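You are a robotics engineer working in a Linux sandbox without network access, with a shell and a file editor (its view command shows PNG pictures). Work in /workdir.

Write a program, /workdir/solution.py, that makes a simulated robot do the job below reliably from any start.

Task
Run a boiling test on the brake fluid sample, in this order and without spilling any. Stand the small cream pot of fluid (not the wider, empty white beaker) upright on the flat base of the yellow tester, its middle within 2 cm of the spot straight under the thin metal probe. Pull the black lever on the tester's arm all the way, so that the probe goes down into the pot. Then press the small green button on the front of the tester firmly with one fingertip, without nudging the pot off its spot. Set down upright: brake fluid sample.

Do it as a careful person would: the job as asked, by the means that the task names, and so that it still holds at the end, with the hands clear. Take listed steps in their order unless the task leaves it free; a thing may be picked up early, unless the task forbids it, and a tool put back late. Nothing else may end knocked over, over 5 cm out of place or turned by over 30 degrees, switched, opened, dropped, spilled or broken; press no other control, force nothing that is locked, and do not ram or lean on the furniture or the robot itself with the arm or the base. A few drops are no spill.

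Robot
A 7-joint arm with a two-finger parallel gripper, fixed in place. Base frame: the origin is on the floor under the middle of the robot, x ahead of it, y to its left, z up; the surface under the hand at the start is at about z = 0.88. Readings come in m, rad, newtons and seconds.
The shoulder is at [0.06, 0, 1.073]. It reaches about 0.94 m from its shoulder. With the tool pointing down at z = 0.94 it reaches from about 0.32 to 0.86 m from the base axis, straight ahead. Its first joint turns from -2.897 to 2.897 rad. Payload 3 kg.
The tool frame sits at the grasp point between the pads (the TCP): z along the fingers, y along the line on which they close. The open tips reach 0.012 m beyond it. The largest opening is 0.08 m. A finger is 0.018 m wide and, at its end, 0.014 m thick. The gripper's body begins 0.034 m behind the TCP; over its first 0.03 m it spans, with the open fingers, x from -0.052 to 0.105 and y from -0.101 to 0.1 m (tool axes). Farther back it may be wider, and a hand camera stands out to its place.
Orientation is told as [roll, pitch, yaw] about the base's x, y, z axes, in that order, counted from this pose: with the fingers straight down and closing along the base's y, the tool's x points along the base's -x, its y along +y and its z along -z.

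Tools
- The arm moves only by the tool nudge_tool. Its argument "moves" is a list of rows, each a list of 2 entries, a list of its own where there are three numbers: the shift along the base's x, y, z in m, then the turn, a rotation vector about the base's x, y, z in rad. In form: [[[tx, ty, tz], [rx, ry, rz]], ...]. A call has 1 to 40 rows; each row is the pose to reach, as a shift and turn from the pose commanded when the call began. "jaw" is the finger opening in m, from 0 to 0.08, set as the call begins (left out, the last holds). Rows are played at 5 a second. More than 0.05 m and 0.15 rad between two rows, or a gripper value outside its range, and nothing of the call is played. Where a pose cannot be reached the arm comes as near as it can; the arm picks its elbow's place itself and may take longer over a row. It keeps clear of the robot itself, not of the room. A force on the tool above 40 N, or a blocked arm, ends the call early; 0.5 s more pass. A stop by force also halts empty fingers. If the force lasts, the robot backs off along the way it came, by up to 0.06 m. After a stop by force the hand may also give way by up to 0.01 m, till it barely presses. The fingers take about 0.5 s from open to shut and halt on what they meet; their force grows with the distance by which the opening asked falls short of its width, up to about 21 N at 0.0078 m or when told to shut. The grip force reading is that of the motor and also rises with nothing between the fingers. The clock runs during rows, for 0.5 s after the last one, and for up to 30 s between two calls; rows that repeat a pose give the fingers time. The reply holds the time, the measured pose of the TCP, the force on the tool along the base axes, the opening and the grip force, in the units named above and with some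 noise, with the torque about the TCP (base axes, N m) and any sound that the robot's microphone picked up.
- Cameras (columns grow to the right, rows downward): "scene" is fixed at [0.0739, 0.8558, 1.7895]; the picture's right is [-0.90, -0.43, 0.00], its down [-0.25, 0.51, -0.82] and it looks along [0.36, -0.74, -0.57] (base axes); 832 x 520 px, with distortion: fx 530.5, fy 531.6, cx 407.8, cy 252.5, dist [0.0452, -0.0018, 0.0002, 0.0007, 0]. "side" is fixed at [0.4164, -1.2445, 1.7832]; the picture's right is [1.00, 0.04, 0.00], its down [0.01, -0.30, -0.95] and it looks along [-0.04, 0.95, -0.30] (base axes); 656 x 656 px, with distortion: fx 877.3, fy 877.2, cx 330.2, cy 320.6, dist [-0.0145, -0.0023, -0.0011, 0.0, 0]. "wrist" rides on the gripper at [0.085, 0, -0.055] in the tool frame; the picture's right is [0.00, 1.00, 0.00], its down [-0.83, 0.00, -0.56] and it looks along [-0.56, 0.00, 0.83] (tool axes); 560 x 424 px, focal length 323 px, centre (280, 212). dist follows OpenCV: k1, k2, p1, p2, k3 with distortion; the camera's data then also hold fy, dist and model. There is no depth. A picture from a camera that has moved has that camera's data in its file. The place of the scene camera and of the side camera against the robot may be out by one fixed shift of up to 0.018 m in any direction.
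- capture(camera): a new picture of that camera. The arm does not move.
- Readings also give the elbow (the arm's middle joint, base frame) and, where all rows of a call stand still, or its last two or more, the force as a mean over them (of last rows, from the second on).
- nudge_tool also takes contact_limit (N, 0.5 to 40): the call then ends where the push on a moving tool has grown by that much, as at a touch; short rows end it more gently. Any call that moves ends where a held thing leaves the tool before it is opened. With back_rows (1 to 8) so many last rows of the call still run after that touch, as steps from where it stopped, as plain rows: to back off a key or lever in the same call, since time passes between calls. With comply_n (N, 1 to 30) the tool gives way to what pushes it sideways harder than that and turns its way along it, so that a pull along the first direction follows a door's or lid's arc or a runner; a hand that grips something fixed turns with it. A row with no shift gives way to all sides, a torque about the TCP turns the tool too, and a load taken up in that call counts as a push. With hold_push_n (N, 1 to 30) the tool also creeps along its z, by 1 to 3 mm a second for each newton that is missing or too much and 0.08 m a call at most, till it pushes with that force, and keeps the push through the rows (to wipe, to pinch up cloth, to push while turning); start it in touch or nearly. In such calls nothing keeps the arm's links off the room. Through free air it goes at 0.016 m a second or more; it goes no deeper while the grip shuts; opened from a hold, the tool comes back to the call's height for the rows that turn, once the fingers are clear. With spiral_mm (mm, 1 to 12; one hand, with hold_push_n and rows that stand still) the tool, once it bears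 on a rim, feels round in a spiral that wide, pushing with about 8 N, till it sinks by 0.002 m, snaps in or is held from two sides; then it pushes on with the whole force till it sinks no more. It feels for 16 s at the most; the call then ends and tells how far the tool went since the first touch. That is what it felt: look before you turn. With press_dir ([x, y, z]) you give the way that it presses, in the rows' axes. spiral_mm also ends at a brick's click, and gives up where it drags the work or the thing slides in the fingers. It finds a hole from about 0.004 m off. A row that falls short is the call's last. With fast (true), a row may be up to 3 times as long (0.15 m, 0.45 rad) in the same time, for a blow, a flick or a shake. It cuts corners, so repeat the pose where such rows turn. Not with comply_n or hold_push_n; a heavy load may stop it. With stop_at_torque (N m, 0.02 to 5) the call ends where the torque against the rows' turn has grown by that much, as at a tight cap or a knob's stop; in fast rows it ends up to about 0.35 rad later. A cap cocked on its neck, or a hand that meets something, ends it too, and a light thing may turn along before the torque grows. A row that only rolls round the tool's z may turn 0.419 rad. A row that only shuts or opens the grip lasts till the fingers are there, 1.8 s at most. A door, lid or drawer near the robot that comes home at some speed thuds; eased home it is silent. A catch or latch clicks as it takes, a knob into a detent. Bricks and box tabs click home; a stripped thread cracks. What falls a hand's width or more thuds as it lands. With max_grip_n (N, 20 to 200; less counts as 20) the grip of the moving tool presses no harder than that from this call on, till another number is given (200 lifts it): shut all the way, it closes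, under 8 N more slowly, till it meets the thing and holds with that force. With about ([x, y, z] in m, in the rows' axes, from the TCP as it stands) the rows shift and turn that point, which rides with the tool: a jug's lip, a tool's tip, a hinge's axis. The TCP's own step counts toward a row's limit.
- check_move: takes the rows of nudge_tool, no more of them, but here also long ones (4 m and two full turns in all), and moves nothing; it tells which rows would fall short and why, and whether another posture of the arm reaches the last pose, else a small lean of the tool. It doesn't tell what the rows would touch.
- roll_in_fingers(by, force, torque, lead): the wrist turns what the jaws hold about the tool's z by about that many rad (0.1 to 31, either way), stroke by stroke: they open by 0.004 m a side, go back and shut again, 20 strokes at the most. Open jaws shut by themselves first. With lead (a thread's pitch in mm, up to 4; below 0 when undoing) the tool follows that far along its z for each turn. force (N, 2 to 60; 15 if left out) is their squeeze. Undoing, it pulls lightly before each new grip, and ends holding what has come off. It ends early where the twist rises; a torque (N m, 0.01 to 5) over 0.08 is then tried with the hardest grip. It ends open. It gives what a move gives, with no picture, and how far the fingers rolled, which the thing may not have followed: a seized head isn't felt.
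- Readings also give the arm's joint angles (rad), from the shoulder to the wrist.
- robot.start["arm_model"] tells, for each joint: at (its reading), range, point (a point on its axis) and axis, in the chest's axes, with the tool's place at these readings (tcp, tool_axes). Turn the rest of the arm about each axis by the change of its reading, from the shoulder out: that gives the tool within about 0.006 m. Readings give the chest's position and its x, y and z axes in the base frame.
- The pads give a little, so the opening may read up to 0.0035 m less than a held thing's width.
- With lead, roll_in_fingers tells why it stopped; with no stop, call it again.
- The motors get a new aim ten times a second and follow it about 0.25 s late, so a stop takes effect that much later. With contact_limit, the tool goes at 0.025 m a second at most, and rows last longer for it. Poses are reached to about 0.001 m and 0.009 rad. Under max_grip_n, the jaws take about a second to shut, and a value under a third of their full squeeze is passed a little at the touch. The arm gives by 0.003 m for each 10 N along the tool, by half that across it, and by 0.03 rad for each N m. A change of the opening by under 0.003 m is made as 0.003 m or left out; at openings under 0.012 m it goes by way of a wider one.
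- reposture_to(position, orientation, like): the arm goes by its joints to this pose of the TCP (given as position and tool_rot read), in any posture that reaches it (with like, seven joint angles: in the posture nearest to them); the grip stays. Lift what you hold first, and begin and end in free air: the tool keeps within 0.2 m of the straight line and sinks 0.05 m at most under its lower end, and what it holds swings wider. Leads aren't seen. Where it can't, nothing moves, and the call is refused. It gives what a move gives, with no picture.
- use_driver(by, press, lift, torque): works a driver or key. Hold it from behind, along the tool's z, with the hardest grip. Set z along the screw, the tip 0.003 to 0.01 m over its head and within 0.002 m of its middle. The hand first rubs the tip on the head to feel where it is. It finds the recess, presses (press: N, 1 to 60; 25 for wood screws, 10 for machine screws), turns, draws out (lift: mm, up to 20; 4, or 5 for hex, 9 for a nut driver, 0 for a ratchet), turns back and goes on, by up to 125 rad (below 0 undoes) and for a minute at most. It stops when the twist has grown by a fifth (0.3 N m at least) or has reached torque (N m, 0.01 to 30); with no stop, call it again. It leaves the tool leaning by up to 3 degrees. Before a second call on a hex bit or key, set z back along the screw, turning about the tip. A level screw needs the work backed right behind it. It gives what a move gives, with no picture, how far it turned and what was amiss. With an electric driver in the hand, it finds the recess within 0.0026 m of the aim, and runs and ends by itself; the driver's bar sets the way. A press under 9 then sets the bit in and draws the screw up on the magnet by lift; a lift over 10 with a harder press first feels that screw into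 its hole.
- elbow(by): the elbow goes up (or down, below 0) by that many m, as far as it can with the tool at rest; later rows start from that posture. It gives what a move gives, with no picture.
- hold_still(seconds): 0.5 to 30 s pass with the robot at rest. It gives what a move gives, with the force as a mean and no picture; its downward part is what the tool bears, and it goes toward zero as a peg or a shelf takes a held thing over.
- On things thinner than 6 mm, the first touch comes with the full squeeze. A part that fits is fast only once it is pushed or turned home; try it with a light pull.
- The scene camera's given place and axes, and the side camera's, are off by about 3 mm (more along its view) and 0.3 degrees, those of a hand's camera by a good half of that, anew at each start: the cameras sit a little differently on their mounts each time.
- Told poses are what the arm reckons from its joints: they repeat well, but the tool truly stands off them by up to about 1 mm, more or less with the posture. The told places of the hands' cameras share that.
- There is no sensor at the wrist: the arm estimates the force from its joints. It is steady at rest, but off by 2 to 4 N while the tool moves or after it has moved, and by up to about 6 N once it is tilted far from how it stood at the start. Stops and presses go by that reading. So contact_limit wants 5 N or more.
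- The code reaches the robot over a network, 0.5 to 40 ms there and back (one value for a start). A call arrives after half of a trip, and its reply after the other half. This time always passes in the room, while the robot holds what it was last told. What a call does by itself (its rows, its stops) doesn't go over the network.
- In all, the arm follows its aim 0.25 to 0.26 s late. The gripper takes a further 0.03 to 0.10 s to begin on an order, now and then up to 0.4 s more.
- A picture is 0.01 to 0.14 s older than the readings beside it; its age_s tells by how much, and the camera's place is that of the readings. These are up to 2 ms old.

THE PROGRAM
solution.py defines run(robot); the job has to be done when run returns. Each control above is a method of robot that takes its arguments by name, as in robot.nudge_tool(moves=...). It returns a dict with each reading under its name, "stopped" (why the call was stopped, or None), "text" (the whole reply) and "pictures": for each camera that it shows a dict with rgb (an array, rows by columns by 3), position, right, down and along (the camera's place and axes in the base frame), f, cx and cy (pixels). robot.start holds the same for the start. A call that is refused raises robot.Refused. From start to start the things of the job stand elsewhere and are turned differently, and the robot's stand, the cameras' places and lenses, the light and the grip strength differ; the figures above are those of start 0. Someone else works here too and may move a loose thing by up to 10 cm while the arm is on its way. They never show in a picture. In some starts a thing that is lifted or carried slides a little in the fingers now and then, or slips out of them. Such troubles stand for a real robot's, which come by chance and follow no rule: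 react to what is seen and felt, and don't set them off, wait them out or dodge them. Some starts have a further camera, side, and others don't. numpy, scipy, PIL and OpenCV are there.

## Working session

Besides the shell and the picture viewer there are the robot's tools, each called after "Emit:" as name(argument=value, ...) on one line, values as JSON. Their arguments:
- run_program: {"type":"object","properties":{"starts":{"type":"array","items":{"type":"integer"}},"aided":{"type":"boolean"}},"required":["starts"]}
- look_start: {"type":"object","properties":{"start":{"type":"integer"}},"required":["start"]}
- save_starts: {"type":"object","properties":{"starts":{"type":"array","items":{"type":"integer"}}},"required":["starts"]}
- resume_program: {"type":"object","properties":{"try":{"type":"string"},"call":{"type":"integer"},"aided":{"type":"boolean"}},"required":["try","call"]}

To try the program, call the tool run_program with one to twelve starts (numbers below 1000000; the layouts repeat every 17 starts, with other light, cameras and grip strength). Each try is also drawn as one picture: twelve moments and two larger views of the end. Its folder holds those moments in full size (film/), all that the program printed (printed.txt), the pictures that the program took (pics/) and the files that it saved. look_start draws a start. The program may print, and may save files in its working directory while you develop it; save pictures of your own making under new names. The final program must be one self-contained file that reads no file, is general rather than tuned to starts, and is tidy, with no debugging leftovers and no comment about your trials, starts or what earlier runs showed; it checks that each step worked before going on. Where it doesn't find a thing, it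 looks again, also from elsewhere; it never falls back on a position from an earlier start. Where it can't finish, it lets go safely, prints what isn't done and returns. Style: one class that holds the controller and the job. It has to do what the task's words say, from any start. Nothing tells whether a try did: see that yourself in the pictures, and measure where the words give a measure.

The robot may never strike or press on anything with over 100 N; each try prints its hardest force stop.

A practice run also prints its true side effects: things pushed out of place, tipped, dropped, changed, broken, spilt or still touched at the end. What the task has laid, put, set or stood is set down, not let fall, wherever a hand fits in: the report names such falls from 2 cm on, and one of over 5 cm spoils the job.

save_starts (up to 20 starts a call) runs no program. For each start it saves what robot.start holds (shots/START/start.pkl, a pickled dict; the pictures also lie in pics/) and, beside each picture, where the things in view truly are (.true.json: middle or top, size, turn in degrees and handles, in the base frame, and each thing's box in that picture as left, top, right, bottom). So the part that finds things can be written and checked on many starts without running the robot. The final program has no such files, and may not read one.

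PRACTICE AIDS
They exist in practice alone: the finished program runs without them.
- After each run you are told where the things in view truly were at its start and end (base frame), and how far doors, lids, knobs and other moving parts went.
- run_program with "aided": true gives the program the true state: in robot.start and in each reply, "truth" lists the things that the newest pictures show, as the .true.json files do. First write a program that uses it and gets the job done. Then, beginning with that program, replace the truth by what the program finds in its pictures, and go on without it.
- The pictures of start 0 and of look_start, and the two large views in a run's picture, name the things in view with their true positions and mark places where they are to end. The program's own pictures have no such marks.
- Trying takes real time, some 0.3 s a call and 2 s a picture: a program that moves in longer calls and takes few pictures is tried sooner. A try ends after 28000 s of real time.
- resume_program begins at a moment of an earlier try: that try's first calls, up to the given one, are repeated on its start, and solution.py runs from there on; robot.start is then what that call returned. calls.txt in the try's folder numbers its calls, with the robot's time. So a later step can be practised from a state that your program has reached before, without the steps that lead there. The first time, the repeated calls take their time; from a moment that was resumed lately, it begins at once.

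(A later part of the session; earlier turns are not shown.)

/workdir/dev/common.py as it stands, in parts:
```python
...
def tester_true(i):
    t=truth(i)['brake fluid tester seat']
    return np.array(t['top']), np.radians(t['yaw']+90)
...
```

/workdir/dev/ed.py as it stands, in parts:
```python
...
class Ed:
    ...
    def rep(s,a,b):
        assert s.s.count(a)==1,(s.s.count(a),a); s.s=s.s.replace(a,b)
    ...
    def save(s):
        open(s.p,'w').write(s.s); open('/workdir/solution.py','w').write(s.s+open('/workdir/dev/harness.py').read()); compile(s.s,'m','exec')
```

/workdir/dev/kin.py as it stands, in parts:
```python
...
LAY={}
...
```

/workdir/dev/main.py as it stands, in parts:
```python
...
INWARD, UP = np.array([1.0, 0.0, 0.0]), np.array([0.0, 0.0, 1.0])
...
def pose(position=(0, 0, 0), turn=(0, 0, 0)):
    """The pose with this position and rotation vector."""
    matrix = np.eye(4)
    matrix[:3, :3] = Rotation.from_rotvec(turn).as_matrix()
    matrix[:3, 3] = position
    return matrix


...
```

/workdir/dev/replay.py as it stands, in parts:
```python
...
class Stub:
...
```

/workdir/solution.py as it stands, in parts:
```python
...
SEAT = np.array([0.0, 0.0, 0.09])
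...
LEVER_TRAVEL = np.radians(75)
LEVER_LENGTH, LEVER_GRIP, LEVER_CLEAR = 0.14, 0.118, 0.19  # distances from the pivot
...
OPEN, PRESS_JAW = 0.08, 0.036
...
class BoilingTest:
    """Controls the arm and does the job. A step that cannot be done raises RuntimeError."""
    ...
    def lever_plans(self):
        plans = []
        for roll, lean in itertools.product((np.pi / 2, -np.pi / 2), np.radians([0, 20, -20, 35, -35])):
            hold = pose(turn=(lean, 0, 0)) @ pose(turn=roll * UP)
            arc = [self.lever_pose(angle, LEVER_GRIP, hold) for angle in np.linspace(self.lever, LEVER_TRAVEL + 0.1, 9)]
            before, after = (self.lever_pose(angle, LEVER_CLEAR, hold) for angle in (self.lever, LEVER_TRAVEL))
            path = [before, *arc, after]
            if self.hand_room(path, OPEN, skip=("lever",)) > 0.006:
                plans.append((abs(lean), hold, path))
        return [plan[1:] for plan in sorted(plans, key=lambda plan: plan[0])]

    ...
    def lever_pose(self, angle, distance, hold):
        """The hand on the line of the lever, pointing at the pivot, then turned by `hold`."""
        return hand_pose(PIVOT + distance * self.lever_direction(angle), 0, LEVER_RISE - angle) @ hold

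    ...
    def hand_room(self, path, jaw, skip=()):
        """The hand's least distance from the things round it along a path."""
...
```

```bash
cd /workdir && cp dev/main.py solution.py && python -c "import ast;ast.parse(open('solution.py').read());print('ok')" && cat dev/kin.py && cat dev/ed.py
```

```text
ok
import sys,time,os; os.environ['OMP_NUM_THREADS']='1'; os.environ['OPENBLAS_NUM_THREADS']='1'; sys.path.insert(0,'/workdir/dev')
from replay import *
import re
LAY={}
for d in sorted(glob.glob('/workdir/runs/009*')+glob.glob('/workdir/runs/01[012]*')):
    t=open(d+'/log.txt').read(); f=lambda z: np.array([float(x) for x in re.search(r'rim \[\s*(\S+)\s+(\S+)\s+%s\s*\]'%z,t).groups()]+[0])
    LAY[int(d.split('start')[-1])%17]=(f('0.055'),f('0.06'))
class Kin(BoilingTest):
    def setup(s,T):
        s.state=dict(s.state); s.q=np.array(s.state['joint angles']); s.T=T; s.rep=0; s.minroom=1
    def look(s): return None
    def in_reach(s,path): return True
    def move(s,path,step=0.03,turn_step=0.12,jaw=None,**o):
        if jaw is not None: s.jaw=jaw
        for p in subdivide([s.commanded(),*path],0.03,0.12):
            q=s.solve(p,s.q,20)
            if q is None: return False
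            s.q=q; s.aim=s.frame@p; s.state['joint angles']=q
        return True
    def reposture(s,target,posture):
        start=s.commanded(); way=s.free_way(start,s.withdrawn(start,0.3,0.4),s.jaw)
        if way is None: return False
        s.move(way[1:])
        if s.hand_room([s.commanded()]*2,s.jaw)<0.08: return False
        s.q=posture; s.state['joint angles']=posture; s.aim=s.frame@target; s.rep+=1; return True
def trial(seed):
    rng=np.random.default_rng(seed); i=seed%57; o,y=tester_true(i); T=pose((*o[:2],0.88),y*UP)
    pot,bk=LAY[i%17]; R=float(sys.argv[2])
    while True:
        a=rng.uniform(0,2*np.pi); sh=rng.uniform(0.01,R)*np.array([np.cos(a),np.sin(a),0]); p,b=(pot+sh,bk) if rng.random()<0.8 else (pot,bk+sh)
        ok=lambda c,r: min(box_distance(c+0.05*UP,FIXTURES[n]) for n in('base','button','panel'))>r+0.001 and c[0]>-0.34
        if ok(p,0.026) and ok(b,0.035) and np.linalg.norm(p-b)>0.066: break
    if len(sys.argv)>3:
        while True:
            rb=np.array([rng.uniform(-0.8,-0.5),rng.uniform(-0.65,0.65)])
            if 0.55<np.linalg.norm(rb)<0.85 and np.linalg.norm(rb-p[:2])<0.82: break
        br=np.arctan2(-rb[1],-rb[0]); yaw=np.round((br+rng.uniform(-0.9,0.9))/(np.pi/4))*np.pi/4
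        T=np.linalg.inv(pose((*rb,-0.88),yaw*UP)); tag=(rb.round(2).tolist(),round(np.degrees(yaw)))
    else: tag=i%17
    j=Kin(Stub(i)); j.setup(T); c=apply(T,(0.06,0,0)); j.swing_to(np.arctan2(c[1],c[0])); j.frame=T; stage='view'; n=0; tm=0
    try:
        j.view_from((-0.28,0,0.24),18); j.view_from((-0.125,0,0.2),40); j.view_from((-0.3,0,0.42),42)
        if b[1]>0.4: j.view_from((-0.26,0.15,0.33),42)
        j.pot,j.beaker=p,b
        while not j.pot_seated():
            n+=1; stage='carry%d'%n
            if n>3: raise RuntimeError('loops')
            t=time.time(); grasp,hover,place=j.approach(j.carry_plans()); tm=max(tm,time.time()-t)
            j.travel([grasp,*j.carry_path(hover,place),place]); back=np.cross(place[:3,1],UP)
            j.travel([pose(0.05*back+0.04*UP-0.02*place[:3,2])@place]); j.pot=j.foot_at(place)
        stage='lever'; hold=j.approach(j.lever_plans())
        j.travel([j.lever_pose(a,LEVER_GRIP,hold) for a in np.linspace(0,LEVER_TRAVEL,9)]+[j.lever_pose(LEVER_TRAVEL,LEVER_CLEAR,hold)]); j.lever=LEVER_TRAVEL
        stage='button'; j.view_from((-0.3,0,0.42),42)
        if b[1]>0.4: j.view_from((-0.26,0.15,0.33),42)
        ready=j.approach(j.button_plans(),jaw=PRESS_JAW); j.travel([pose((-0.02,0,0.1))@ready]); j.view_from((-0.26,0,0.2),20); j.view_from((-0.3,0,0.42),42)
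    except RuntimeError as e: return (False,tag,p[:2].round(3),b[:2].round(3),stage,str(e),len(j.carry_plans()) if 'carry' in stage else None,round(float(np.linalg.norm(p-b)),3))
    return (True,i%17,n,j.rep,tm)
if __name__=='__main__':
    from multiprocessing import Pool
    from collections import Counter
    res=[]
    for r in Pool(os.cpu_count()).imap(trial,range(int(sys.argv[1])),1):
        res.append(r)
        if not r[0]: print(len(res)-1,*r[1:],flush=True)
    print(Counter((r[2],r[3]) for r in res if r[0]),max(r[4] for r in res if r[0]),sum(r[0] for r in res),len(res))
import re
class Ed:
    def __init__(s,p='/workdir/dev/main.py'): s.p=p; s.s=open(p).read()
    def rep(s,a,b):
        assert s.s.count(a)==1,(s.s.count(a),a); s.s=s.s.replace(a,b)
    def meth(s,name,new):
        m=re.search(r'(    @staticmethod\n)?    def '+name+r'\(.*?\n(?=\n    (def |@|# ----)|\n\ndef )',s.s,re.S); assert m,name
        s.s=s.s[:m.start()]+(new.strip('\n')+'\n' if new else '')+s.s[m.end()+(0 if new else 1):]
    def save(s):
        open(s.p,'w').write(s.s); open('/workdir/solution.py','w').write(s.s+open('/workdir/dev/harness.py').read()); compile(s.s,'m','exec')
```

Emit:
run_program(starts=[57,58,59,60,61,62,63,64,65,66,67,68], aided=false)

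```text
start 57: the program ran to its end; ended at 123 s after 76 calls; force stops 0; side effects: none; picture: runs/014_start57/film.png
truly, at the start (base frame, m): brake fluid sample pot middle [0.406, 0.606, 0.908], turned 117.0 degrees; brake fluid tester seat top [0.58, 0.4, 0.97], turned -90.0 degrees; brake fluid tester probe lever middle [0.591, 0.348, 1.288], turned to 0.0 degrees (shut 0.0, open 75.0); brake fluid tester start button middle [0.45, 0.315, 0.935], slid to -0.0 (shut 0.0, open 0.004)
truly, at the end (base frame, m): brake fluid sample pot middle [0.581, 0.4, 0.997], turned 114.0 degrees; brake fluid tester seat top [0.58, 0.4, 0.97], turned -90.0 degrees; brake fluid tester probe lever middle [0.557, 0.348, 1.217], turned to 74.5 degrees (shut 0.0, open 75.0); brake fluid tester start button middle [0.45, 0.315, 0.935], slid to -0.0 (shut 0.0, open 0.004); brake fluid tester probe middle [0.58, 0.4, 1.076], slid to 0.1212 (shut 0.0, open 0.122); sample beaker middle [0.37, 0.838, 0.91], turned 0.0 degrees
truly, parts that move: brake fluid tester probe lever turns from 0 (shut) to 75 (open) degrees: 0 at the start, 0 to 74.5 on the way, 74.5 at the end; brake fluid tester start button slides from 0 (shut) to 4 (open) mm: -0 at the start, -0 to 4 on the way, -0 at the end; brake fluid tester probe slides from 0 (shut) to 122 (open) mm: 0 at the start, 0 to 121.2 on the way, 121.2 at the end
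Done: the pot stands under the lowered probe and the test has run.

start 58: the program ran to its end; ended at 139 s after 85 calls; force stops 0; side effects: none; picture: runs/014_start58/film.png
truly, at the start (base frame, m): brake fluid sample pot middle [0.373, -0.477, 0.908], turned 68.0 degrees; brake fluid tester seat top [0.35, -0.63, 0.97], turned 180.0 degrees; brake fluid tester probe lever middle [0.298, -0.641, 1.288], turned to 0.0 degrees (shut 0.0, open 75.0); brake fluid tester start button middle [0.265, -0.5, 0.935], slid to -0.0 (shut 0.0, open 0.004)
truly, at the end (base frame, m): brake fluid sample pot middle [0.351, -0.63, 0.997], turned 69.0 degrees; brake fluid tester seat top [0.35, -0.63, 0.97], turned 180.0 degrees; brake fluid tester probe lever middle [0.298, -0.607, 1.217], turned to 74.5 degrees (shut 0.0, open 75.0); brake fluid tester start button middle [0.265, -0.5, 0.935], slid to -0.0 (shut 0.0, open 0.004); brake fluid tester probe middle [0.35, -0.63, 1.076], slid to 0.1212 (shut 0.0, open 0.122)
truly, parts that move: brake fluid tester probe lever turns from 0 (shut) to 75 (open) degrees: 0 at the start, 0 to 74.5 on the way, 74.5 at the end; brake fluid tester start button slides from 0 (shut) to 4 (open) mm: -0 at the start, -0 to 4 on the way, -0 at the end; brake fluid tester probe slides from 0 (shut) to 122 (open) mm: 0 at the start, 0 to 121.2 on the way, 121.2 at the end
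Done: the pot stands under the lowered probe and the test has run.

start 59: the program ran to its end; ended at 124 s after 75 calls; force stops 0; side effects: none; picture: runs/014_start59/film.png
truly, at the start (base frame, m): brake fluid sample pot middle [0.477, 0.552, 0.908], turned 152.0 degrees; brake fluid tester seat top [0.73, 0.35, 0.97], turned -90.0 degrees; brake fluid tester probe lever middle [0.741, 0.298, 1.288], turned to 0.0 degrees (shut 0.0, open 75.0); brake fluid tester start button middle [0.6, 0.265, 0.935], slid to -0.0 (shut 0.0, open 0.004)
truly, at the end (base frame, m): brake fluid sample pot middle [0.732, 0.35, 0.997], turned 152.0 degrees; brake fluid tester seat top [0.73, 0.35, 0.97], turned -90.0 degrees; brake fluid tester probe lever middle [0.707, 0.298, 1.217], turned to 74.5 degrees (shut 0.0, open 75.0); brake fluid tester start button middle [0.6, 0.265, 0.935], slid to -0.0 (shut 0.0, open 0.004); brake fluid tester probe middle [0.73, 0.35, 1.076], slid to 0.1213 (shut 0.0, open 0.122); sample beaker middle [0.52, 0.793, 0.91], turned 0.0 degrees
truly, parts that move: brake fluid tester probe lever turns from 0 (shut) to 75 (open) degrees: 0 at the start, 0 to 74.5 on the way, 74.5 at the end; brake fluid tester start button slides from 0 (shut) to 4 (open) mm: -0 at the start, -0 to 4 on the way, -0 at the end; brake fluid tester probe slides from 0 (shut) to 122 (open) mm: 0 at the start, 0 to 121.3 on the way, 121.3 at the end
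Done: the pot stands under the lowered probe and the test has run.

start 60: the program ran to its end; ended at 110 s after 65 calls; force stops 0; side effects: none; picture: runs/014_start60/film.png
truly, at the start (base frame, m): brake fluid sample pot middle [0.475, 0.403, 0.908], turned 137.0 degrees; brake fluid tester seat top [0.63, 0.45, 0.97], turned -90.0 degrees; brake fluid tester probe lever middle [0.641, 0.398, 1.288], turned to 0.0 degrees (shut 0.0, open 75.0); brake fluid tester start button middle [0.5, 0.365, 0.935], slid to -0.0 (shut 0.0, open 0.004)
truly, at the end (base frame, m): brake fluid sample pot middle [0.631, 0.449, 0.997], turned 145.0 degrees; brake fluid tester seat top [0.63, 0.45, 0.97], turned -90.0 degrees; brake fluid tester probe lever middle [0.607, 0.398, 1.217], turned to 74.5 degrees (shut 0.0, open 75.0); brake fluid tester start button middle [0.5, 0.365, 0.935], slid to -0.0 (shut 0.0, open 0.004); brake fluid tester probe middle [0.63, 0.45, 1.076], slid to 0.1213 (shut 0.0, open 0.122)
truly, parts that move: brake fluid tester probe lever turns from 0 (shut) to 75 (open) degrees: 0 at the start, 0 to 74.5 on the way, 74.5 at the end; brake fluid tester start button slides from 0 (shut) to 4 (open) mm: -0 at the start, -0 to 4 on the way, -0 at the end; brake fluid tester probe slides from 0 (shut) to 122 (open) mm: 0 at the start, 0 to 121.3 on the way, 121.3 at the end
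Done: the pot stands under the lowered probe and the test has run.

start 61: the program ran to its end; ended at 138 s after 84 calls; force stops 0; side effects: none; picture: runs/014_start61/film.png
truly, at the start (base frame, m): brake fluid sample pot middle [0.392, 0.524, 0.908], turned -128.0 degrees; brake fluid tester seat top [0.58, 0.4, 0.97], turned -90.0 degrees; brake fluid tester probe lever middle [0.591, 0.348, 1.288], turned to 0.0 degrees (shut 0.0, open 75.0); brake fluid tester start button middle [0.45, 0.315, 0.935], slid to -0.0 (shut 0.0, open 0.004)
truly, at the end (base frame, m): brake fluid sample pot middle [0.58, 0.4, 0.997], turned -82.0 degrees; brake fluid tester seat top [0.58, 0.4, 0.97], turned -90.0 degrees; brake fluid tester probe lever middle [0.557, 0.348, 1.217], turned to 74.5 degrees (shut 0.0, open 75.0); brake fluid tester start button middle [0.45, 0.315, 0.935], slid to -0.0 (shut 0.0, open 0.004); brake fluid tester probe middle [0.58, 0.4, 1.076], slid to 0.1213 (shut 0.0, open 0.122)
truly, parts that move: brake fluid tester probe lever turns from 0 (shut) to 75 (open) degrees: 0 at the start, 0 to 74.6 on the way, 74.5 at the end; brake fluid tester start button slides from 0 (shut) to 4 (open) mm: -0 at the start, -0 to 4 on the way, -0 at the end; brake fluid tester probe slides from 0 (shut) to 122 (open) mm: 0 at the start, 0 to 121.3 on the way, 121.3 at the end
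Done: the pot stands under the lowered probe and the test has run.

start 62: the program ran to its end; ended at 128 s after 75 calls; force stops 0; side effects: none; picture: runs/014_start62/film.png
truly, at the start (base frame, m): brake fluid sample pot middle [0.327, 0.628, 0.908], turned -97.0 degrees; brake fluid tester seat top [0.58, 0.4, 0.97], turned -90.0 degrees; brake fluid tester probe lever middle [0.591, 0.348, 1.288], turned to 0.0 degrees (shut 0.0, open 75.0); brake fluid tester start button middle [0.45, 0.315, 0.935], slid to -0.0 (shut 0.0, open 0.004)
truly, at the end (base frame, m): brake fluid sample pot middle [0.581, 0.4, 0.997], turned -97.0 degrees; brake fluid tester seat top [0.58, 0.4, 0.97], turned -90.0 degrees; brake fluid tester probe lever middle [0.557, 0.348, 1.217], turned to 74.5 degrees (shut 0.0, open 75.0); brake fluid tester start button middle [0.45, 0.315, 0.935], slid to -0.0 (shut 0.0, open 0.004); brake fluid tester probe middle [0.58, 0.4, 1.076], slid to 0.1213 (shut 0.0, open 0.122); sample beaker middle [0.37, 0.827, 0.91], turned 0.0 degrees
truly, parts that move: brake fluid tester probe lever turns from 0 (shut) to 75 (open) degrees: 0 at the start, 0 to 74.6 on the way, 74.5 at the end; brake fluid tester start button slides from 0 (shut) to 4 (open) mm: -0 at the start, -0 to 4 on the way, -0 at the end; brake fluid tester probe slides from 0 (shut) to 122 (open) mm: 0 at the start, 0 to 121.3 on the way, 121.3 at the end
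Done: the pot stands under the lowered probe and the test has run.

start 63: the program ran to its end; ended at 115 s after 67 calls; force stops 0; side effects: none; picture: runs/014_start63/film.png
truly, at the start (base frame, m): brake fluid sample pot middle [0.534, 0.35, 0.908], turned -75.0 degrees; brake fluid tester seat top [0.5, 0.58, 0.97], turned 0.0 degrees; brake fluid tester probe lever middle [0.552, 0.591, 1.288], turned to 0.0 degrees (shut 0.0, open 75.0); brake fluid tester start button middle [0.585, 0.45, 0.935], slid to -0.0 (shut 0.0, open 0.004)
truly, at the end (base frame, m): brake fluid sample pot middle [0.5, 0.581, 0.997], turned -75.0 degrees; brake fluid tester seat top [0.5, 0.58, 0.97], turned 0.0 degrees; brake fluid tester probe lever middle [0.552, 0.557, 1.217], turned to 74.5 degrees (shut 0.0, open 75.0); brake fluid tester start button middle [0.585, 0.45, 0.935], slid to -0.0 (shut 0.0, open 0.004); brake fluid tester probe middle [0.5, 0.58, 1.076], slid to 0.1212 (shut 0.0, open 0.122)
truly, parts that move: brake fluid tester probe lever turns from 0 (shut) to 75 (open) degrees: 0 at the start, 0 to 74.5 on the way, 74.5 at the end; brake fluid tester start button slides from 0 (shut) to 4 (open) mm: -0 at the start, -0 to 4 on the way, -0 at the end; brake fluid tester probe slides from 0 (shut) to 122 (open) mm: 0 at the start, 0 to 121.2 on the way, 121.2 at the end
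Done: the pot stands under the lowered probe and the test has run.

start 64: the program ran to its end; ended at 128 s after 77 calls; force stops 0; side effects: none; picture: runs/014_start64/film.png
truly, at the start (base frame, m): brake fluid sample pot middle [0.348, 0.656, 0.908], turned -79.0 degrees; brake fluid tester seat top [0.58, 0.4, 0.97], turned -90.0 degrees; brake fluid tester probe lever middle [0.591, 0.348, 1.288], turned to 0.0 degrees (shut 0.0, open 75.0); brake fluid tester start button middle [0.45, 0.315, 0.935], slid to -0.0 (shut 0.0, open 0.004)
truly, at the end (base frame, m): brake fluid sample pot middle [0.581, 0.4, 0.997], turned -79.0 degrees; brake fluid tester seat top [0.58, 0.4, 0.97], turned -90.0 degrees; brake fluid tester probe lever middle [0.557, 0.348, 1.217], turned to 74.5 degrees (shut 0.0, open 75.0); brake fluid tester start button middle [0.45, 0.315, 0.935], slid to -0.0 (shut 0.0, open 0.004); brake fluid tester probe middle [0.58, 0.4, 1.076], slid to 0.1213 (shut 0.0, open 0.122); sample beaker middle [0.37, 0.85, 0.91], turned 0.0 degrees
truly, parts that move: brake fluid tester probe lever turns from 0 (shut) to 75 (open) degrees: 0 at the start, 0 to 74.6 on the way, 74.5 at the end; brake fluid tester start button slides from 0 (shut) to 4 (open) mm: -0 at the start, -0 to 4 on the way, -0 at the end; brake fluid tester probe slides from 0 (shut) to 122 (open) mm: 0 at the start, 0 to 121.3 on the way, 121.3 at the end
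Done: the pot stands under the lowered probe and the test has run.

start 65: the program ran to its end; ended at 138 s after 83 calls; force stops 0; side effects: none; picture: runs/014_start65/film.png
truly, at the start (base frame, m): brake fluid sample pot middle [0.379, 0.616, 0.908], turned -175.0 degrees; brake fluid tester seat top [0.53, 0.55, 0.97], turned -90.0 degrees; brake fluid tester probe lever middle [0.541, 0.498, 1.288], turned to 0.0 degrees (shut 0.0, open 75.0); brake fluid tester start button middle [0.4, 0.465, 0.935], slid to -0.0 (shut 0.0, open 0.004)
truly, at the end (base frame, m): brake fluid sample pot middle [0.532, 0.549, 0.997], turned -175.0 degrees; brake fluid tester seat top [0.53, 0.55, 0.97], turned -90.0 degrees; brake fluid tester probe lever middle [0.507, 0.498, 1.217], turned to 74.5 degrees (shut 0.0, open 75.0); brake fluid tester start button middle [0.4, 0.465, 0.935], slid to -0.0 (shut 0.0, open 0.004); brake fluid tester probe middle [0.53, 0.55, 1.076], slid to 0.1213 (shut 0.0, open 0.122); sample beaker middle [0.32, 0.735, 0.91], turned 0.0 degrees
truly, parts that move: brake fluid tester probe lever turns from 0 (shut) to 75 (open) degrees: 0 at the start, 0 to 74.5 on the way, 74.5 at the end; brake fluid tester start button slides from 0 (shut) to 4 (open) mm: -0 at the start, -0 to 4 on the way, -0 at the end; brake fluid tester probe slides from 0 (shut) to 122 (open) mm: 0 at the start, 0 to 121.3 on the way, 121.3 at the end
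Done: the pot stands under the lowered probe and the test has run.

start 66: the program ran to its end; ended at 112 s after 67 calls; force stops 0; side effects: none; picture: runs/014_start66/film.png
truly, at the start (base frame, m): brake fluid sample pot middle [0.366, 0.53, 0.908], turned 54.0 degrees; brake fluid tester seat top [0.58, 0.35, 0.97], turned -90.0 degrees; brake fluid tester probe lever middle [0.591, 0.298, 1.288], turned to 0.0 degrees (shut 0.0, open 75.0); brake fluid tester start button middle [0.45, 0.265, 0.935], slid to -0.0 (shut 0.0, open 0.004); brake fluid tester probe middle [0.58, 0.35, 1.197], slid to 0.0 (shut 0.0, open 0.122)
truly, at the end (base frame, m): brake fluid sample pot middle [0.58, 0.35, 0.997], turned 47.0 degrees; brake fluid tester seat top [0.58, 0.35, 0.97], turned -90.0 degrees; brake fluid tester probe lever middle [0.557, 0.298, 1.217], turned to 74.5 degrees (shut 0.0, open 75.0); brake fluid tester start button middle [0.45, 0.265, 0.935], slid to -0.0 (shut 0.0, open 0.004); brake fluid tester probe middle [0.58, 0.35, 1.076], slid to 0.1213 (shut 0.0, open 0.122)
truly, parts that move: brake fluid tester probe lever turns from 0 (shut) to 75 (open) degrees: 0 at the start, 0 to 74.5 on the way, 74.5 at the end; brake fluid tester start button slides from 0 (shut) to 4 (open) mm: -0 at the start, -0 to 4 on the way, -0 at the end; brake fluid tester probe slides from 0 (shut) to 122 (open) mm: 0 at the start, 0 to 121.3 on the way, 121.3 at the end
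Done: the pot stands under the lowered probe and the test has run.

start 67: the program ran to its end; ended at 140 s after 80 calls; force stops 0; side effects: none; picture: runs/014_start67/film.png
truly, at the start (base frame, m): brake fluid sample pot middle [0.273, 0.599, 0.908], turned -117.0 degrees; brake fluid tester seat top [0.53, 0.55, 0.97], turned -90.0 degrees; brake fluid tester probe lever middle [0.541, 0.498, 1.288], turned to 0.0 degrees (shut 0.0, open 75.0); brake fluid tester start button middle [0.4, 0.465, 0.935], slid to -0.0 (shut 0.0, open 0.004)
truly, at the end (base frame, m): brake fluid sample pot middle [0.529, 0.55, 0.997], turned -112.0 degrees; brake fluid tester seat top [0.53, 0.55, 0.97], turned -90.0 degrees; brake fluid tester probe lever middle [0.507, 0.498, 1.217], turned to 74.5 degrees (shut 0.0, open 75.0); brake fluid tester start button middle [0.4, 0.465, 0.935], slid to -0.0 (shut 0.0, open 0.004); brake fluid tester probe middle [0.53, 0.55, 1.076], slid to 0.1213 (shut 0.0, open 0.122)
truly, parts that move: brake fluid tester probe lever turns from 0 (shut) to 75 (open) degrees: 0 at the start, 0 to 74.6 on the way, 74.5 at the end; brake fluid tester start button slides from 0 (shut) to 4 (open) mm: -0 at the start, -0 to 4 on the way, -0 at the end; brake fluid tester probe slides from 0 (shut) to 122 (open) mm: 0 at the start, 0 to 121.3 on the way, 121.3 at the end
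Done: the pot stands under the lowered probe and the test has run.

start 68: the program ran to its end; ended at 112 s after 69 calls; force stops 0; side effects: none; picture: runs/014_start68/film.png
truly, at the start (base frame, m): brake fluid sample pot middle [0.37, 0.343, 0.908], turned 70.0 degrees; brake fluid tester seat top [0.58, 0.35, 0.97], turned -90.0 degrees; brake fluid tester probe lever middle [0.591, 0.298, 1.288], turned to 0.0 degrees (shut 0.0, open 75.0); brake fluid tester start button middle [0.45, 0.265, 0.935], slid to -0.0 (shut 0.0, open 0.004); brake fluid tester probe middle [0.58, 0.35, 1.197], slid to 0.0 (shut 0.0, open 0.122)
truly, at the end (base frame, m): brake fluid sample pot middle [0.579, 0.35, 0.997], turned 69.0 degrees; brake fluid tester seat top [0.58, 0.35, 0.97], turned -90.0 degrees; brake fluid tester probe lever middle [0.557, 0.298, 1.217], turned to 74.5 degrees (shut 0.0, open 75.0); brake fluid tester start button middle [0.45, 0.265, 0.935], slid to -0.0 (shut 0.0, open 0.004); brake fluid tester probe middle [0.58, 0.35, 1.076], slid to 0.1212 (shut 0.0, open 0.122)
truly, parts that move: brake fluid tester probe lever turns from 0 (shut) to 75 (open) degrees: 0 at the start, 0 to 74.5 on the way, 74.5 at the end; brake fluid tester start button slides from 0 (shut) to 4 (open) mm: -0 at the start, -0 to 4 on the way, -0 at the end; brake fluid tester probe slides from 0 (shut) to 122 (open) mm: 0 at the start, 0 to 121.2 on the way, 121.2 at the end
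Done: the pot stands under the lowered probe and the test has run.
```

View /workdir/runs/014_start61/film.png

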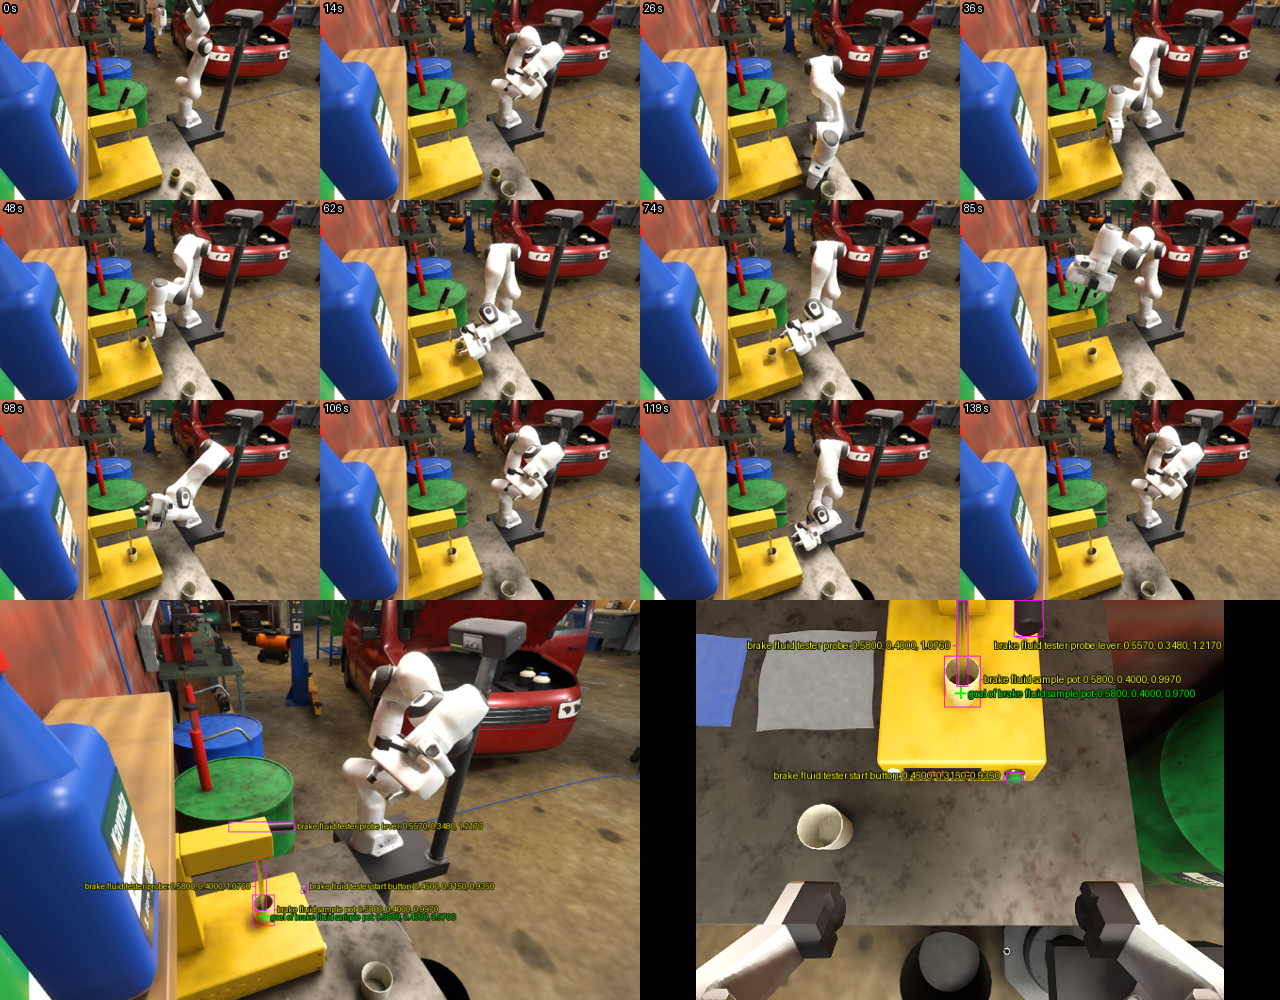

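```bash
cd /workdir && cp dev/main.py dev/main_v2.py && cat dev/replay.py && python - <<'E'
import sys; sys.path.insert(0,'dev'); sys.argv=['x','1','0.04']
from kin import *
for i in range(17):
    o,y=tester_true(i); T=pose((*o[:2],0.88),y*UP); Ti=np.linalg.inv(T)
    st=Stub(i).start
    print(i,Ti[:2,3].round(2),round(np.degrees(-y)),'pot',LAY[i][0][:2],'beaker',LAY[i][1][:2],'start',np.round(st['position'],2),np.round(st['joint angles'],2),list(st['pictures']))
E
```

```text
import sys,glob,json; sys.path.insert(0,'/workdir/dev')
from common import load,loadpic,tester_true,truth
from main import *
from PIL import Image
np.set_printoptions(precision=4,suppress=True,linewidth=170)
class Stub:
    Refused=KeyError
    def __init__(s,i): s.start=load(i)
def openrun(d):
    i=int(d.rstrip('/').split('start')[-1])%17
    job=BoilingTest(Stub(i)); o,y=tester_true(i); T=pose((*o[:2],0.88),y*UP)
    fs=sorted(glob.glob(d+'/pics/*wrist.png'),key=lambda f:int(f.split('/')[-1].split('_')[0]))[1:]
    meta=json.load(open(d+'/meta.json'))
    for m,f in zip(meta,fs): m['file']=f; m['frame']=np.array(m['frame'])
    return job,T,[m for m in meta if 'file' in m]
def dots(job,pic,pts,col=(0,255,255),im=None):
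    im=pic['rgb'].copy() if im is None else im
    for x,y in job.project(pic,apply(job.frame,pts)):
        if abs(x)<1e4 and abs(y)<1e4: cv2.circle(im,(int(round(x)),int(round(y))),1,col,-1)
    return im
def sheet(ims,cols=3,out='/tmp/m.png',scale=1):
    ims=[cv2.resize(i,None,fx=scale,fy=scale,interpolation=cv2.INTER_AREA) for i in ims]
    ims=ims+[ims[0]*0]*(-len(ims)%cols)
    Image.fromarray(np.vstack([np.hstack(ims[k:k+cols]) for k in range(0,len(ims),cols)])).save(out)
0 [-0.58 -0.35] 0 pot [-0.2108 -0.0064] beaker [-0.2113  0.2982] start [0.23 0.24 1.5 ] [ 0.85 -0.34  0.06  1.2   0.03  2.28  0.93] ['scene', 'wrist', 'side']
1 [-0.63 -0.45] -270 pot [-0.1778  0.2167] beaker [-0.2113  0.381 ] start [-0.01 -0.34  1.48] [-1.68 -0.3  -0.06  1.25 -0.02  2.18 -1.76] ['scene', 'wrist', 'side']
2 [-0.63 -0.45] 0 pot [-0.1918  0.0051] beaker [-0.211   0.3124] start [0.29 0.16 1.48] [ 0.56 -0.45  0.02  1.39  0.01  2.2   0.59] ['scene', 'wrist', 'side']
3 [-0.63 -0.35] 0 pot [-0.2495  0.1701] beaker [-0.2095  0.2865] start [0.32 0.12 1.5 ] [ 0.3  -0.39  0.07  1.24  0.03  2.29  0.38] ['scene', 'wrist', 'side']
4 [-0.63 -0.35] 0 pot [-0.1503  0.1801] beaker [-0.1793  0.3518] start [0.26 0.21 1.48] [ 0.68 -0.43  0.07  1.37  0.04  2.2   0.77] ['scene', 'wrist', 'side']
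5 [-0.63 -0.4 ] 45 pot [-0.24    0.0011] beaker [-0.2123  0.1913] start [0.34 0.   1.48] [ 0.01 -0.47 -0.    1.4  -0.    2.21  0.01] ['scene', 'wrist', 'side']
6 [-0.58 -0.4 ] 0 pot [-0.1743  0.207 ] beaker [-0.211   0.4403] start [0.34 0.03 1.51] [ 0.02 -0.36  0.04  1.18  0.02  2.32  0.07] ['scene', 'wrist', 'side']
7 [-0.63 -0.35] -270 pot [-0.1533  0.0238] beaker [-0.2108  0.2304] start [ 0.32 -0.09  1.48] [-0.27 -0.47 -0.03  1.4  -0.02  2.21 -0.31] ['scene', 'wrist', 'side']
8 [-0.73 -0.35] 0 pot [-0.2535  0.2025] beaker [-0.2123  0.4441] start [0.33 0.03 1.51] [ 0.04 -0.38  0.04  1.22  0.02  2.31  0.09] ['scene', 'wrist', 'side']
9 [-0.63 -0.45] 0 pot [-0.157 -0.047] beaker [-0.2127  0.2569] start [0.19 0.27 1.48] [ 0.98 -0.4   0.08  1.34  0.04  2.2   1.07] ['scene', 'wrist', 'side']
10 [-0.58 -0.4 ] 0 pot [-0.1895  0.124 ] beaker [-0.2125  0.2165] start [0.29 0.17 1.48] [ 0.6  -0.45  0.02  1.39  0.01  2.2   0.62] ['scene', 'wrist', 'side']
11 [-0.58 -0.4 ] 0 pot [-0.253   0.2267] beaker [-0.2105  0.4244] start [0.25 0.22 1.48] [ 0.7  -0.43  0.08  1.37  0.04  2.2   0.79] ['scene', 'wrist', 'side']
12 [-0.58  0.5 ] -90 pot [-0.2313 -0.034 ] beaker [-0.211   0.2481] start [0.13 0.31 1.51] [ 1.09 -0.28  0.16  1.12  0.06  2.29  1.28] ['scene', 'wrist', 'side']
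13 [-0.58 -0.4 ] 0 pot [-0.2328  0.2566] beaker [-0.2113  0.4496] start [0.2  0.27 1.48] [ 0.96 -0.4   0.08  1.35  0.04  2.2   1.05] ['scene', 'wrist', 'side']
14 [-0.53 -0.55] 0 pot [-0.1505  0.0662] beaker [-0.2095  0.1843] start [0.01 0.34 1.48] [ 1.56 -0.31  0.09  1.26  0.03  2.18  1.67] ['scene', 'wrist', 'side']
15 [-0.58 -0.35] 0 pot [-0.2158  0.1798] beaker [-0.2125  0.3192] start [0.04 0.33 1.48] [ 1.22 -0.34  0.24  1.28  0.1   2.19  1.51] ['scene', 'wrist', 'side']
16 [-0.53 -0.55] 0 pot [-0.2583  0.0497] beaker [-0.2125  0.2918] start [-0.01  0.34  1.48] [ 1.91 -0.29 -0.08  1.25 -0.03  2.18  1.82] ['scene', 'wrist', 'side']
```

```bash
cd /workdir && sed -i 's/if 0.55<np.linalg.norm(rb)<0.85 and/if 0.64<np.linalg.norm(rb)<0.84 and/' dev/kin.py && time timeout 560 python dev/kin.py 140 0.04 R
```

```text
21 ([-0.77, 0.17], 45) [-0.145  0.152] [-0.179  0.352] lever the arm finds no clear way None 0.202
23 ([-0.77, 0.2], 0) [-0.184  0.18 ] [-0.211  0.44 ] lever the arm finds no clear way None 0.262
32 ([-0.7, 0.24], 45) [-0.201  0.203] [-0.212  0.319] lever the arm finds no clear way None 0.117
38 ([-0.61, 0.56], -90) [-0.168  0.182] [-0.179  0.352] lever the arm finds no clear way None 0.171
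40 ([-0.78, 0.25], 45) [-0.174  0.207] [-0.215  0.41 ] carry2 the arm finds no clear way 63 0.207
43 ([-0.73, 0.33], -45) [-0.164 -0.056] [-0.213  0.257] lever the arm finds no clear way None 0.317
46 ([-0.61, 0.56], -90) [-0.221 -0.041] [-0.211  0.248] lever the arm finds no clear way None 0.289
51 ([-0.73, 0.37], -45) [-0.193 -0.013] [-0.211  0.298] lever the arm finds no clear way None 0.312
55 ([-0.59, 0.58], -90) [-0.147  0.205] [-0.179  0.352] lever the arm finds no clear way None 0.151
61 ([-0.5, 0.65], 0) [-0.174  0.204] [-0.179  0.352] lever the arm finds no clear way None 0.148
62 ([-0.71, 0.25], 45) [-0.265 -0.019] [-0.212  0.191] lever the arm finds no clear way None 0.217
72 ([-0.77, 0.28], -45) [-0.21   0.171] [-0.212  0.319] lever the arm finds no clear way None 0.148
74 ([-0.58, 0.61], 0) [-0.191 -0.022] [-0.211  0.298] lever the arm finds no clear way None 0.321
85 ([-0.66, 0.49], 0) [-0.23   0.233] [-0.21   0.424] lever the arm finds no clear way None 0.192
91 ([-0.71, 0.44], 0) [-0.211 -0.006] [-0.219  0.335] lever the arm finds no clear way None 0.341
96 ([-0.65, 0.04], 0) [-0.244 -0.031] [-0.212  0.191] view the arm finds no clear way None 0.224
102 ([-0.71, 0.24], 0) [-0.253  0.227] [-0.196  0.448] lever the arm finds no clear way None 0.228
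106 ([-0.76, -0.23], 0) [-0.205  0.179] [-0.212  0.319] lever the arm was held up on its way (None) None 0.141
114 ([-0.65, 0.51], -90) [-0.213 -0.021] [-0.211  0.298] lever the arm finds no clear way None 0.319
117 ([-0.69, 0.02], 0) [-0.239  0.16 ] [-0.21   0.286] view the arm finds no clear way None 0.13
118 ([-0.74, 0.04], -45) [-0.116  0.164] [-0.179  0.352] view the arm finds no clear way None 0.198
119 ([-0.76, 0.33], -90) [-0.24   0.001] [-0.182  0.183] lever the arm finds no clear way None 0.191
123 ([-0.56, 0.55], -90) [-0.162 -0.058] [-0.213  0.257] lever the arm finds no clear way None 0.319
128 ([-0.62, 0.55], 0) [-0.164  0.046] [-0.21   0.184] lever the arm finds no clear way None 0.146
135 ([-0.65, 0.48], -45) [-0.15  0.18] [-0.197  0.346] lever the arm finds no clear way None 0.173
136 ([-0.69, 0.44], -45) [-0.232  0.01 ] [-0.212  0.191] lever the arm finds no clear way None 0.183
Counter({(1, 0): 53, (1, 1): 33, (1, 2): 8, (2, 2): 5, (2, 1): 4, (2, 3): 3, (1, 3): 3, (2, 0): 3, (1, 4): 1, (2, 4): 1}) 9.88941216468811 114 140
real	4m52.542s
user	9m17.463s
sys	0m5.182s
```

```bash
cd /workdir && python - <<'E'
import sys; sys.path.insert(0,'dev')
from ed import Ed
e=Ed()
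e.rep("np.radians([0, 20, -20, 35, -35])):","np.radians([0, 20, -20, 35, -35, 50, -50])):")
e.save()
s=open('dev/kin.py').read()
s=s.replace("range(int(sys.argv[1])),1):","IDS,1):").replace("    res=[]\n","    res=[]; IDS=list(range(int(sys.argv[1]))) if ',' not in sys.argv[1] else [int(x) for x in sys.argv[1].split(',') if x]\n").replace("print(len(res)-1,","print(IDS[len(res)-1],")
open('dev/kin.py','w').write(s)
E
cp dev/main_v2.py solution.py
python - <<'E'
import sys; sys.path.insert(0,'/workdir/dev')
from replay import *
j=BoilingTest(Stub(0)); j.pot=SEAT
for roll in (np.pi/2,-np.pi/2):
  for lean in (0,20,-20,35,-35,50,-50,65,-65,80,-80):
    hold = pose(turn=(np.radians(lean), 0, 0)) @ pose(turn=roll * UP)
    arc = [j.lever_pose(angle, LEVER_GRIP, hold) for angle in np.linspace(0, LEVER_TRAVEL + 0.1, 9)]
    before, after = (j.lever_pose(angle, LEVER_CLEAR, hold) for angle in (0, LEVER_TRAVEL))
    # room to lever itself with hand at grip
    print(round(np.degrees(roll)),lean,'z',arc[0][:3,2].round(2),'cam side',arc[0][:3,0].round(2),round(j.hand_room([before,*arc,after],OPEN,skip=('lever',)),4),round(j.hand_room([before,arc[0]],OPEN),4))
E
time timeout 560 python dev/kin.py 21,23,32,38,40,43,46,51,55,61,62,72,74,85,91,96,102,106,114,117,118,119,123,128,135,136 0.04 R
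```

```text
90 0 z [ 0.45  0.   -0.89] cam side [ 0. -1.  0.] 0.0376 0.012
90 20 z [ 0.42  0.34 -0.84] cam side [ 0.15 -0.94 -0.31] 0.0397 0.0091
90 -20 z [ 0.42 -0.34 -0.84] cam side [-0.15 -0.94  0.31] 0.0368 0.0091
90 35 z [ 0.37  0.57 -0.73] cam side [ 0.26 -0.82 -0.51] 0.0382 0.0091
90 -35 z [ 0.37 -0.57 -0.73] cam side [-0.26 -0.82  0.51] 0.0377 0.0091
90 50 z [ 0.29  0.77 -0.57] cam side [ 0.34 -0.64 -0.68] 0.0369 0.0112
90 -50 z [ 0.29 -0.77 -0.57] cam side [-0.34 -0.64  0.68] 0.0276 0.0112
90 65 z [ 0.19  0.91 -0.38] cam side [ 0.41 -0.42 -0.81] 0.0369 0.0134
90 -65 z [ 0.19 -0.91 -0.38] cam side [-0.41 -0.42  0.81] 0.0102 0.0108
90 80 z [ 0.08  0.98 -0.16] cam side [ 0.44 -0.17 -0.88] 0.0383 0.018
90 -80 z [ 0.08 -0.98 -0.16] cam side [-0.44 -0.17  0.88] -0.0041 -0.0041
-90 0 z [ 0.45  0.   -0.89] cam side [0. 1. 0.] 0.0376 0.012
-90 20 z [ 0.42  0.34 -0.84] cam side [-0.15  0.94  0.31] 0.0397 0.0091
-90 -20 z [ 0.42 -0.34 -0.84] cam side [ 0.15  0.94 -0.31] 0.0368 0.0091
-90 35 z [ 0.37  0.57 -0.73] cam side [-0.26  0.82  0.51] 0.0382 0.0091
-90 -35 z [ 0.37 -0.57 -0.73] cam side [ 0.26  0.82 -0.51] 0.0325 0.0091
-90 50 z [ 0.29  0.77 -0.57] cam side [-0.34  0.64  0.68] 0.0369 0.0112
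-90 -50 z [ 0.29 -0.77 -0.57] cam side [ 0.34  0.64 -0.68] 0.0086 0.0112
-90 65 z [ 0.19  0.91 -0.38] cam side [-0.41  0.42  0.81] 0.0369 0.0134
-90 -65 z [ 0.19 -0.91 -0.38] cam side [ 0.41  0.42 -0.81] -0.0063 0.0104
-90 80 z [ 0.08  0.98 -0.16] cam side [-0.44  0.17  0.88] 0.0383 0.018
-90 -80 z [ 0.08 -0.98 -0.16] cam side [ 0.44  0.17 -0.88] -0.024 -0.0133
38 ([-0.61, 0.56], -90) [-0.168  0.182] [-0.179  0.352] lever the arm finds no clear way None 0.171
40 ([-0.78, 0.25], 45) [-0.174  0.207] [-0.215  0.41 ] carry2 the arm finds no clear way 63 0.207
46 ([-0.61, 0.56], -90) [-0.221 -0.041] [-0.211  0.248] lever the arm finds no clear way None 0.289
55 ([-0.59, 0.58], -90) [-0.147  0.205] [-0.179  0.352] lever the arm finds no clear way None 0.151
61 ([-0.5, 0.65], 0) [-0.174  0.204] [-0.179  0.352] lever the arm finds no clear way None 0.148
74 ([-0.58, 0.61], 0) [-0.191 -0.022] [-0.211  0.298] lever the arm finds no clear way None 0.321
85 ([-0.66, 0.49], 0) [-0.23   0.233] [-0.21   0.424] lever the arm finds no clear way None 0.192
91 ([-0.71, 0.44], 0) [-0.211 -0.006] [-0.219  0.335] lever the arm finds no clear way None 0.341
96 ([-0.65, 0.04], 0) [-0.244 -0.031] [-0.212  0.191] view the arm finds no clear way None 0.224
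102 ([-0.71, 0.24], 0) [-0.253  0.227] [-0.196  0.448] lever the arm finds no clear way None 0.228
106 ([-0.76, -0.23], 0) [-0.205  0.179] [-0.212  0.319] lever the arm was held up on its way (None) None 0.141
114 ([-0.65, 0.51], -90) [-0.213 -0.021] [-0.211  0.298] lever the arm finds no clear way None 0.319
117 ([-0.69, 0.02], 0) [-0.239  0.16 ] [-0.21   0.286] view the arm finds no clear way None 0.13
118 ([-0.74, 0.04], -45) [-0.116  0.164] [-0.179  0.352] view the arm finds no clear way None 0.198
119 ([-0.76, 0.33], -90) [-0.24   0.001] [-0.182  0.183] lever the arm finds no clear way None 0.191
123 ([-0.56, 0.55], -90) [-0.162 -0.058] [-0.213  0.257] lever the arm finds no clear way None 0.319
128 ([-0.62, 0.55], 0) [-0.164  0.046] [-0.21   0.184] lever the arm finds no clear way None 0.146
135 ([-0.65, 0.48], -45) [-0.15  0.18] [-0.197  0.346] lever the arm finds no clear way None 0.173
136 ([-0.69, 0.44], -45) [-0.232  0.01 ] [-0.212  0.191] lever the arm finds no clear way None 0.183
Counter({(1, 2): 6, (1, 3): 1}) 1.8288211822509766 7 26
real	1m29.962s
user	2m50.150s
sys	0m1.964s
```

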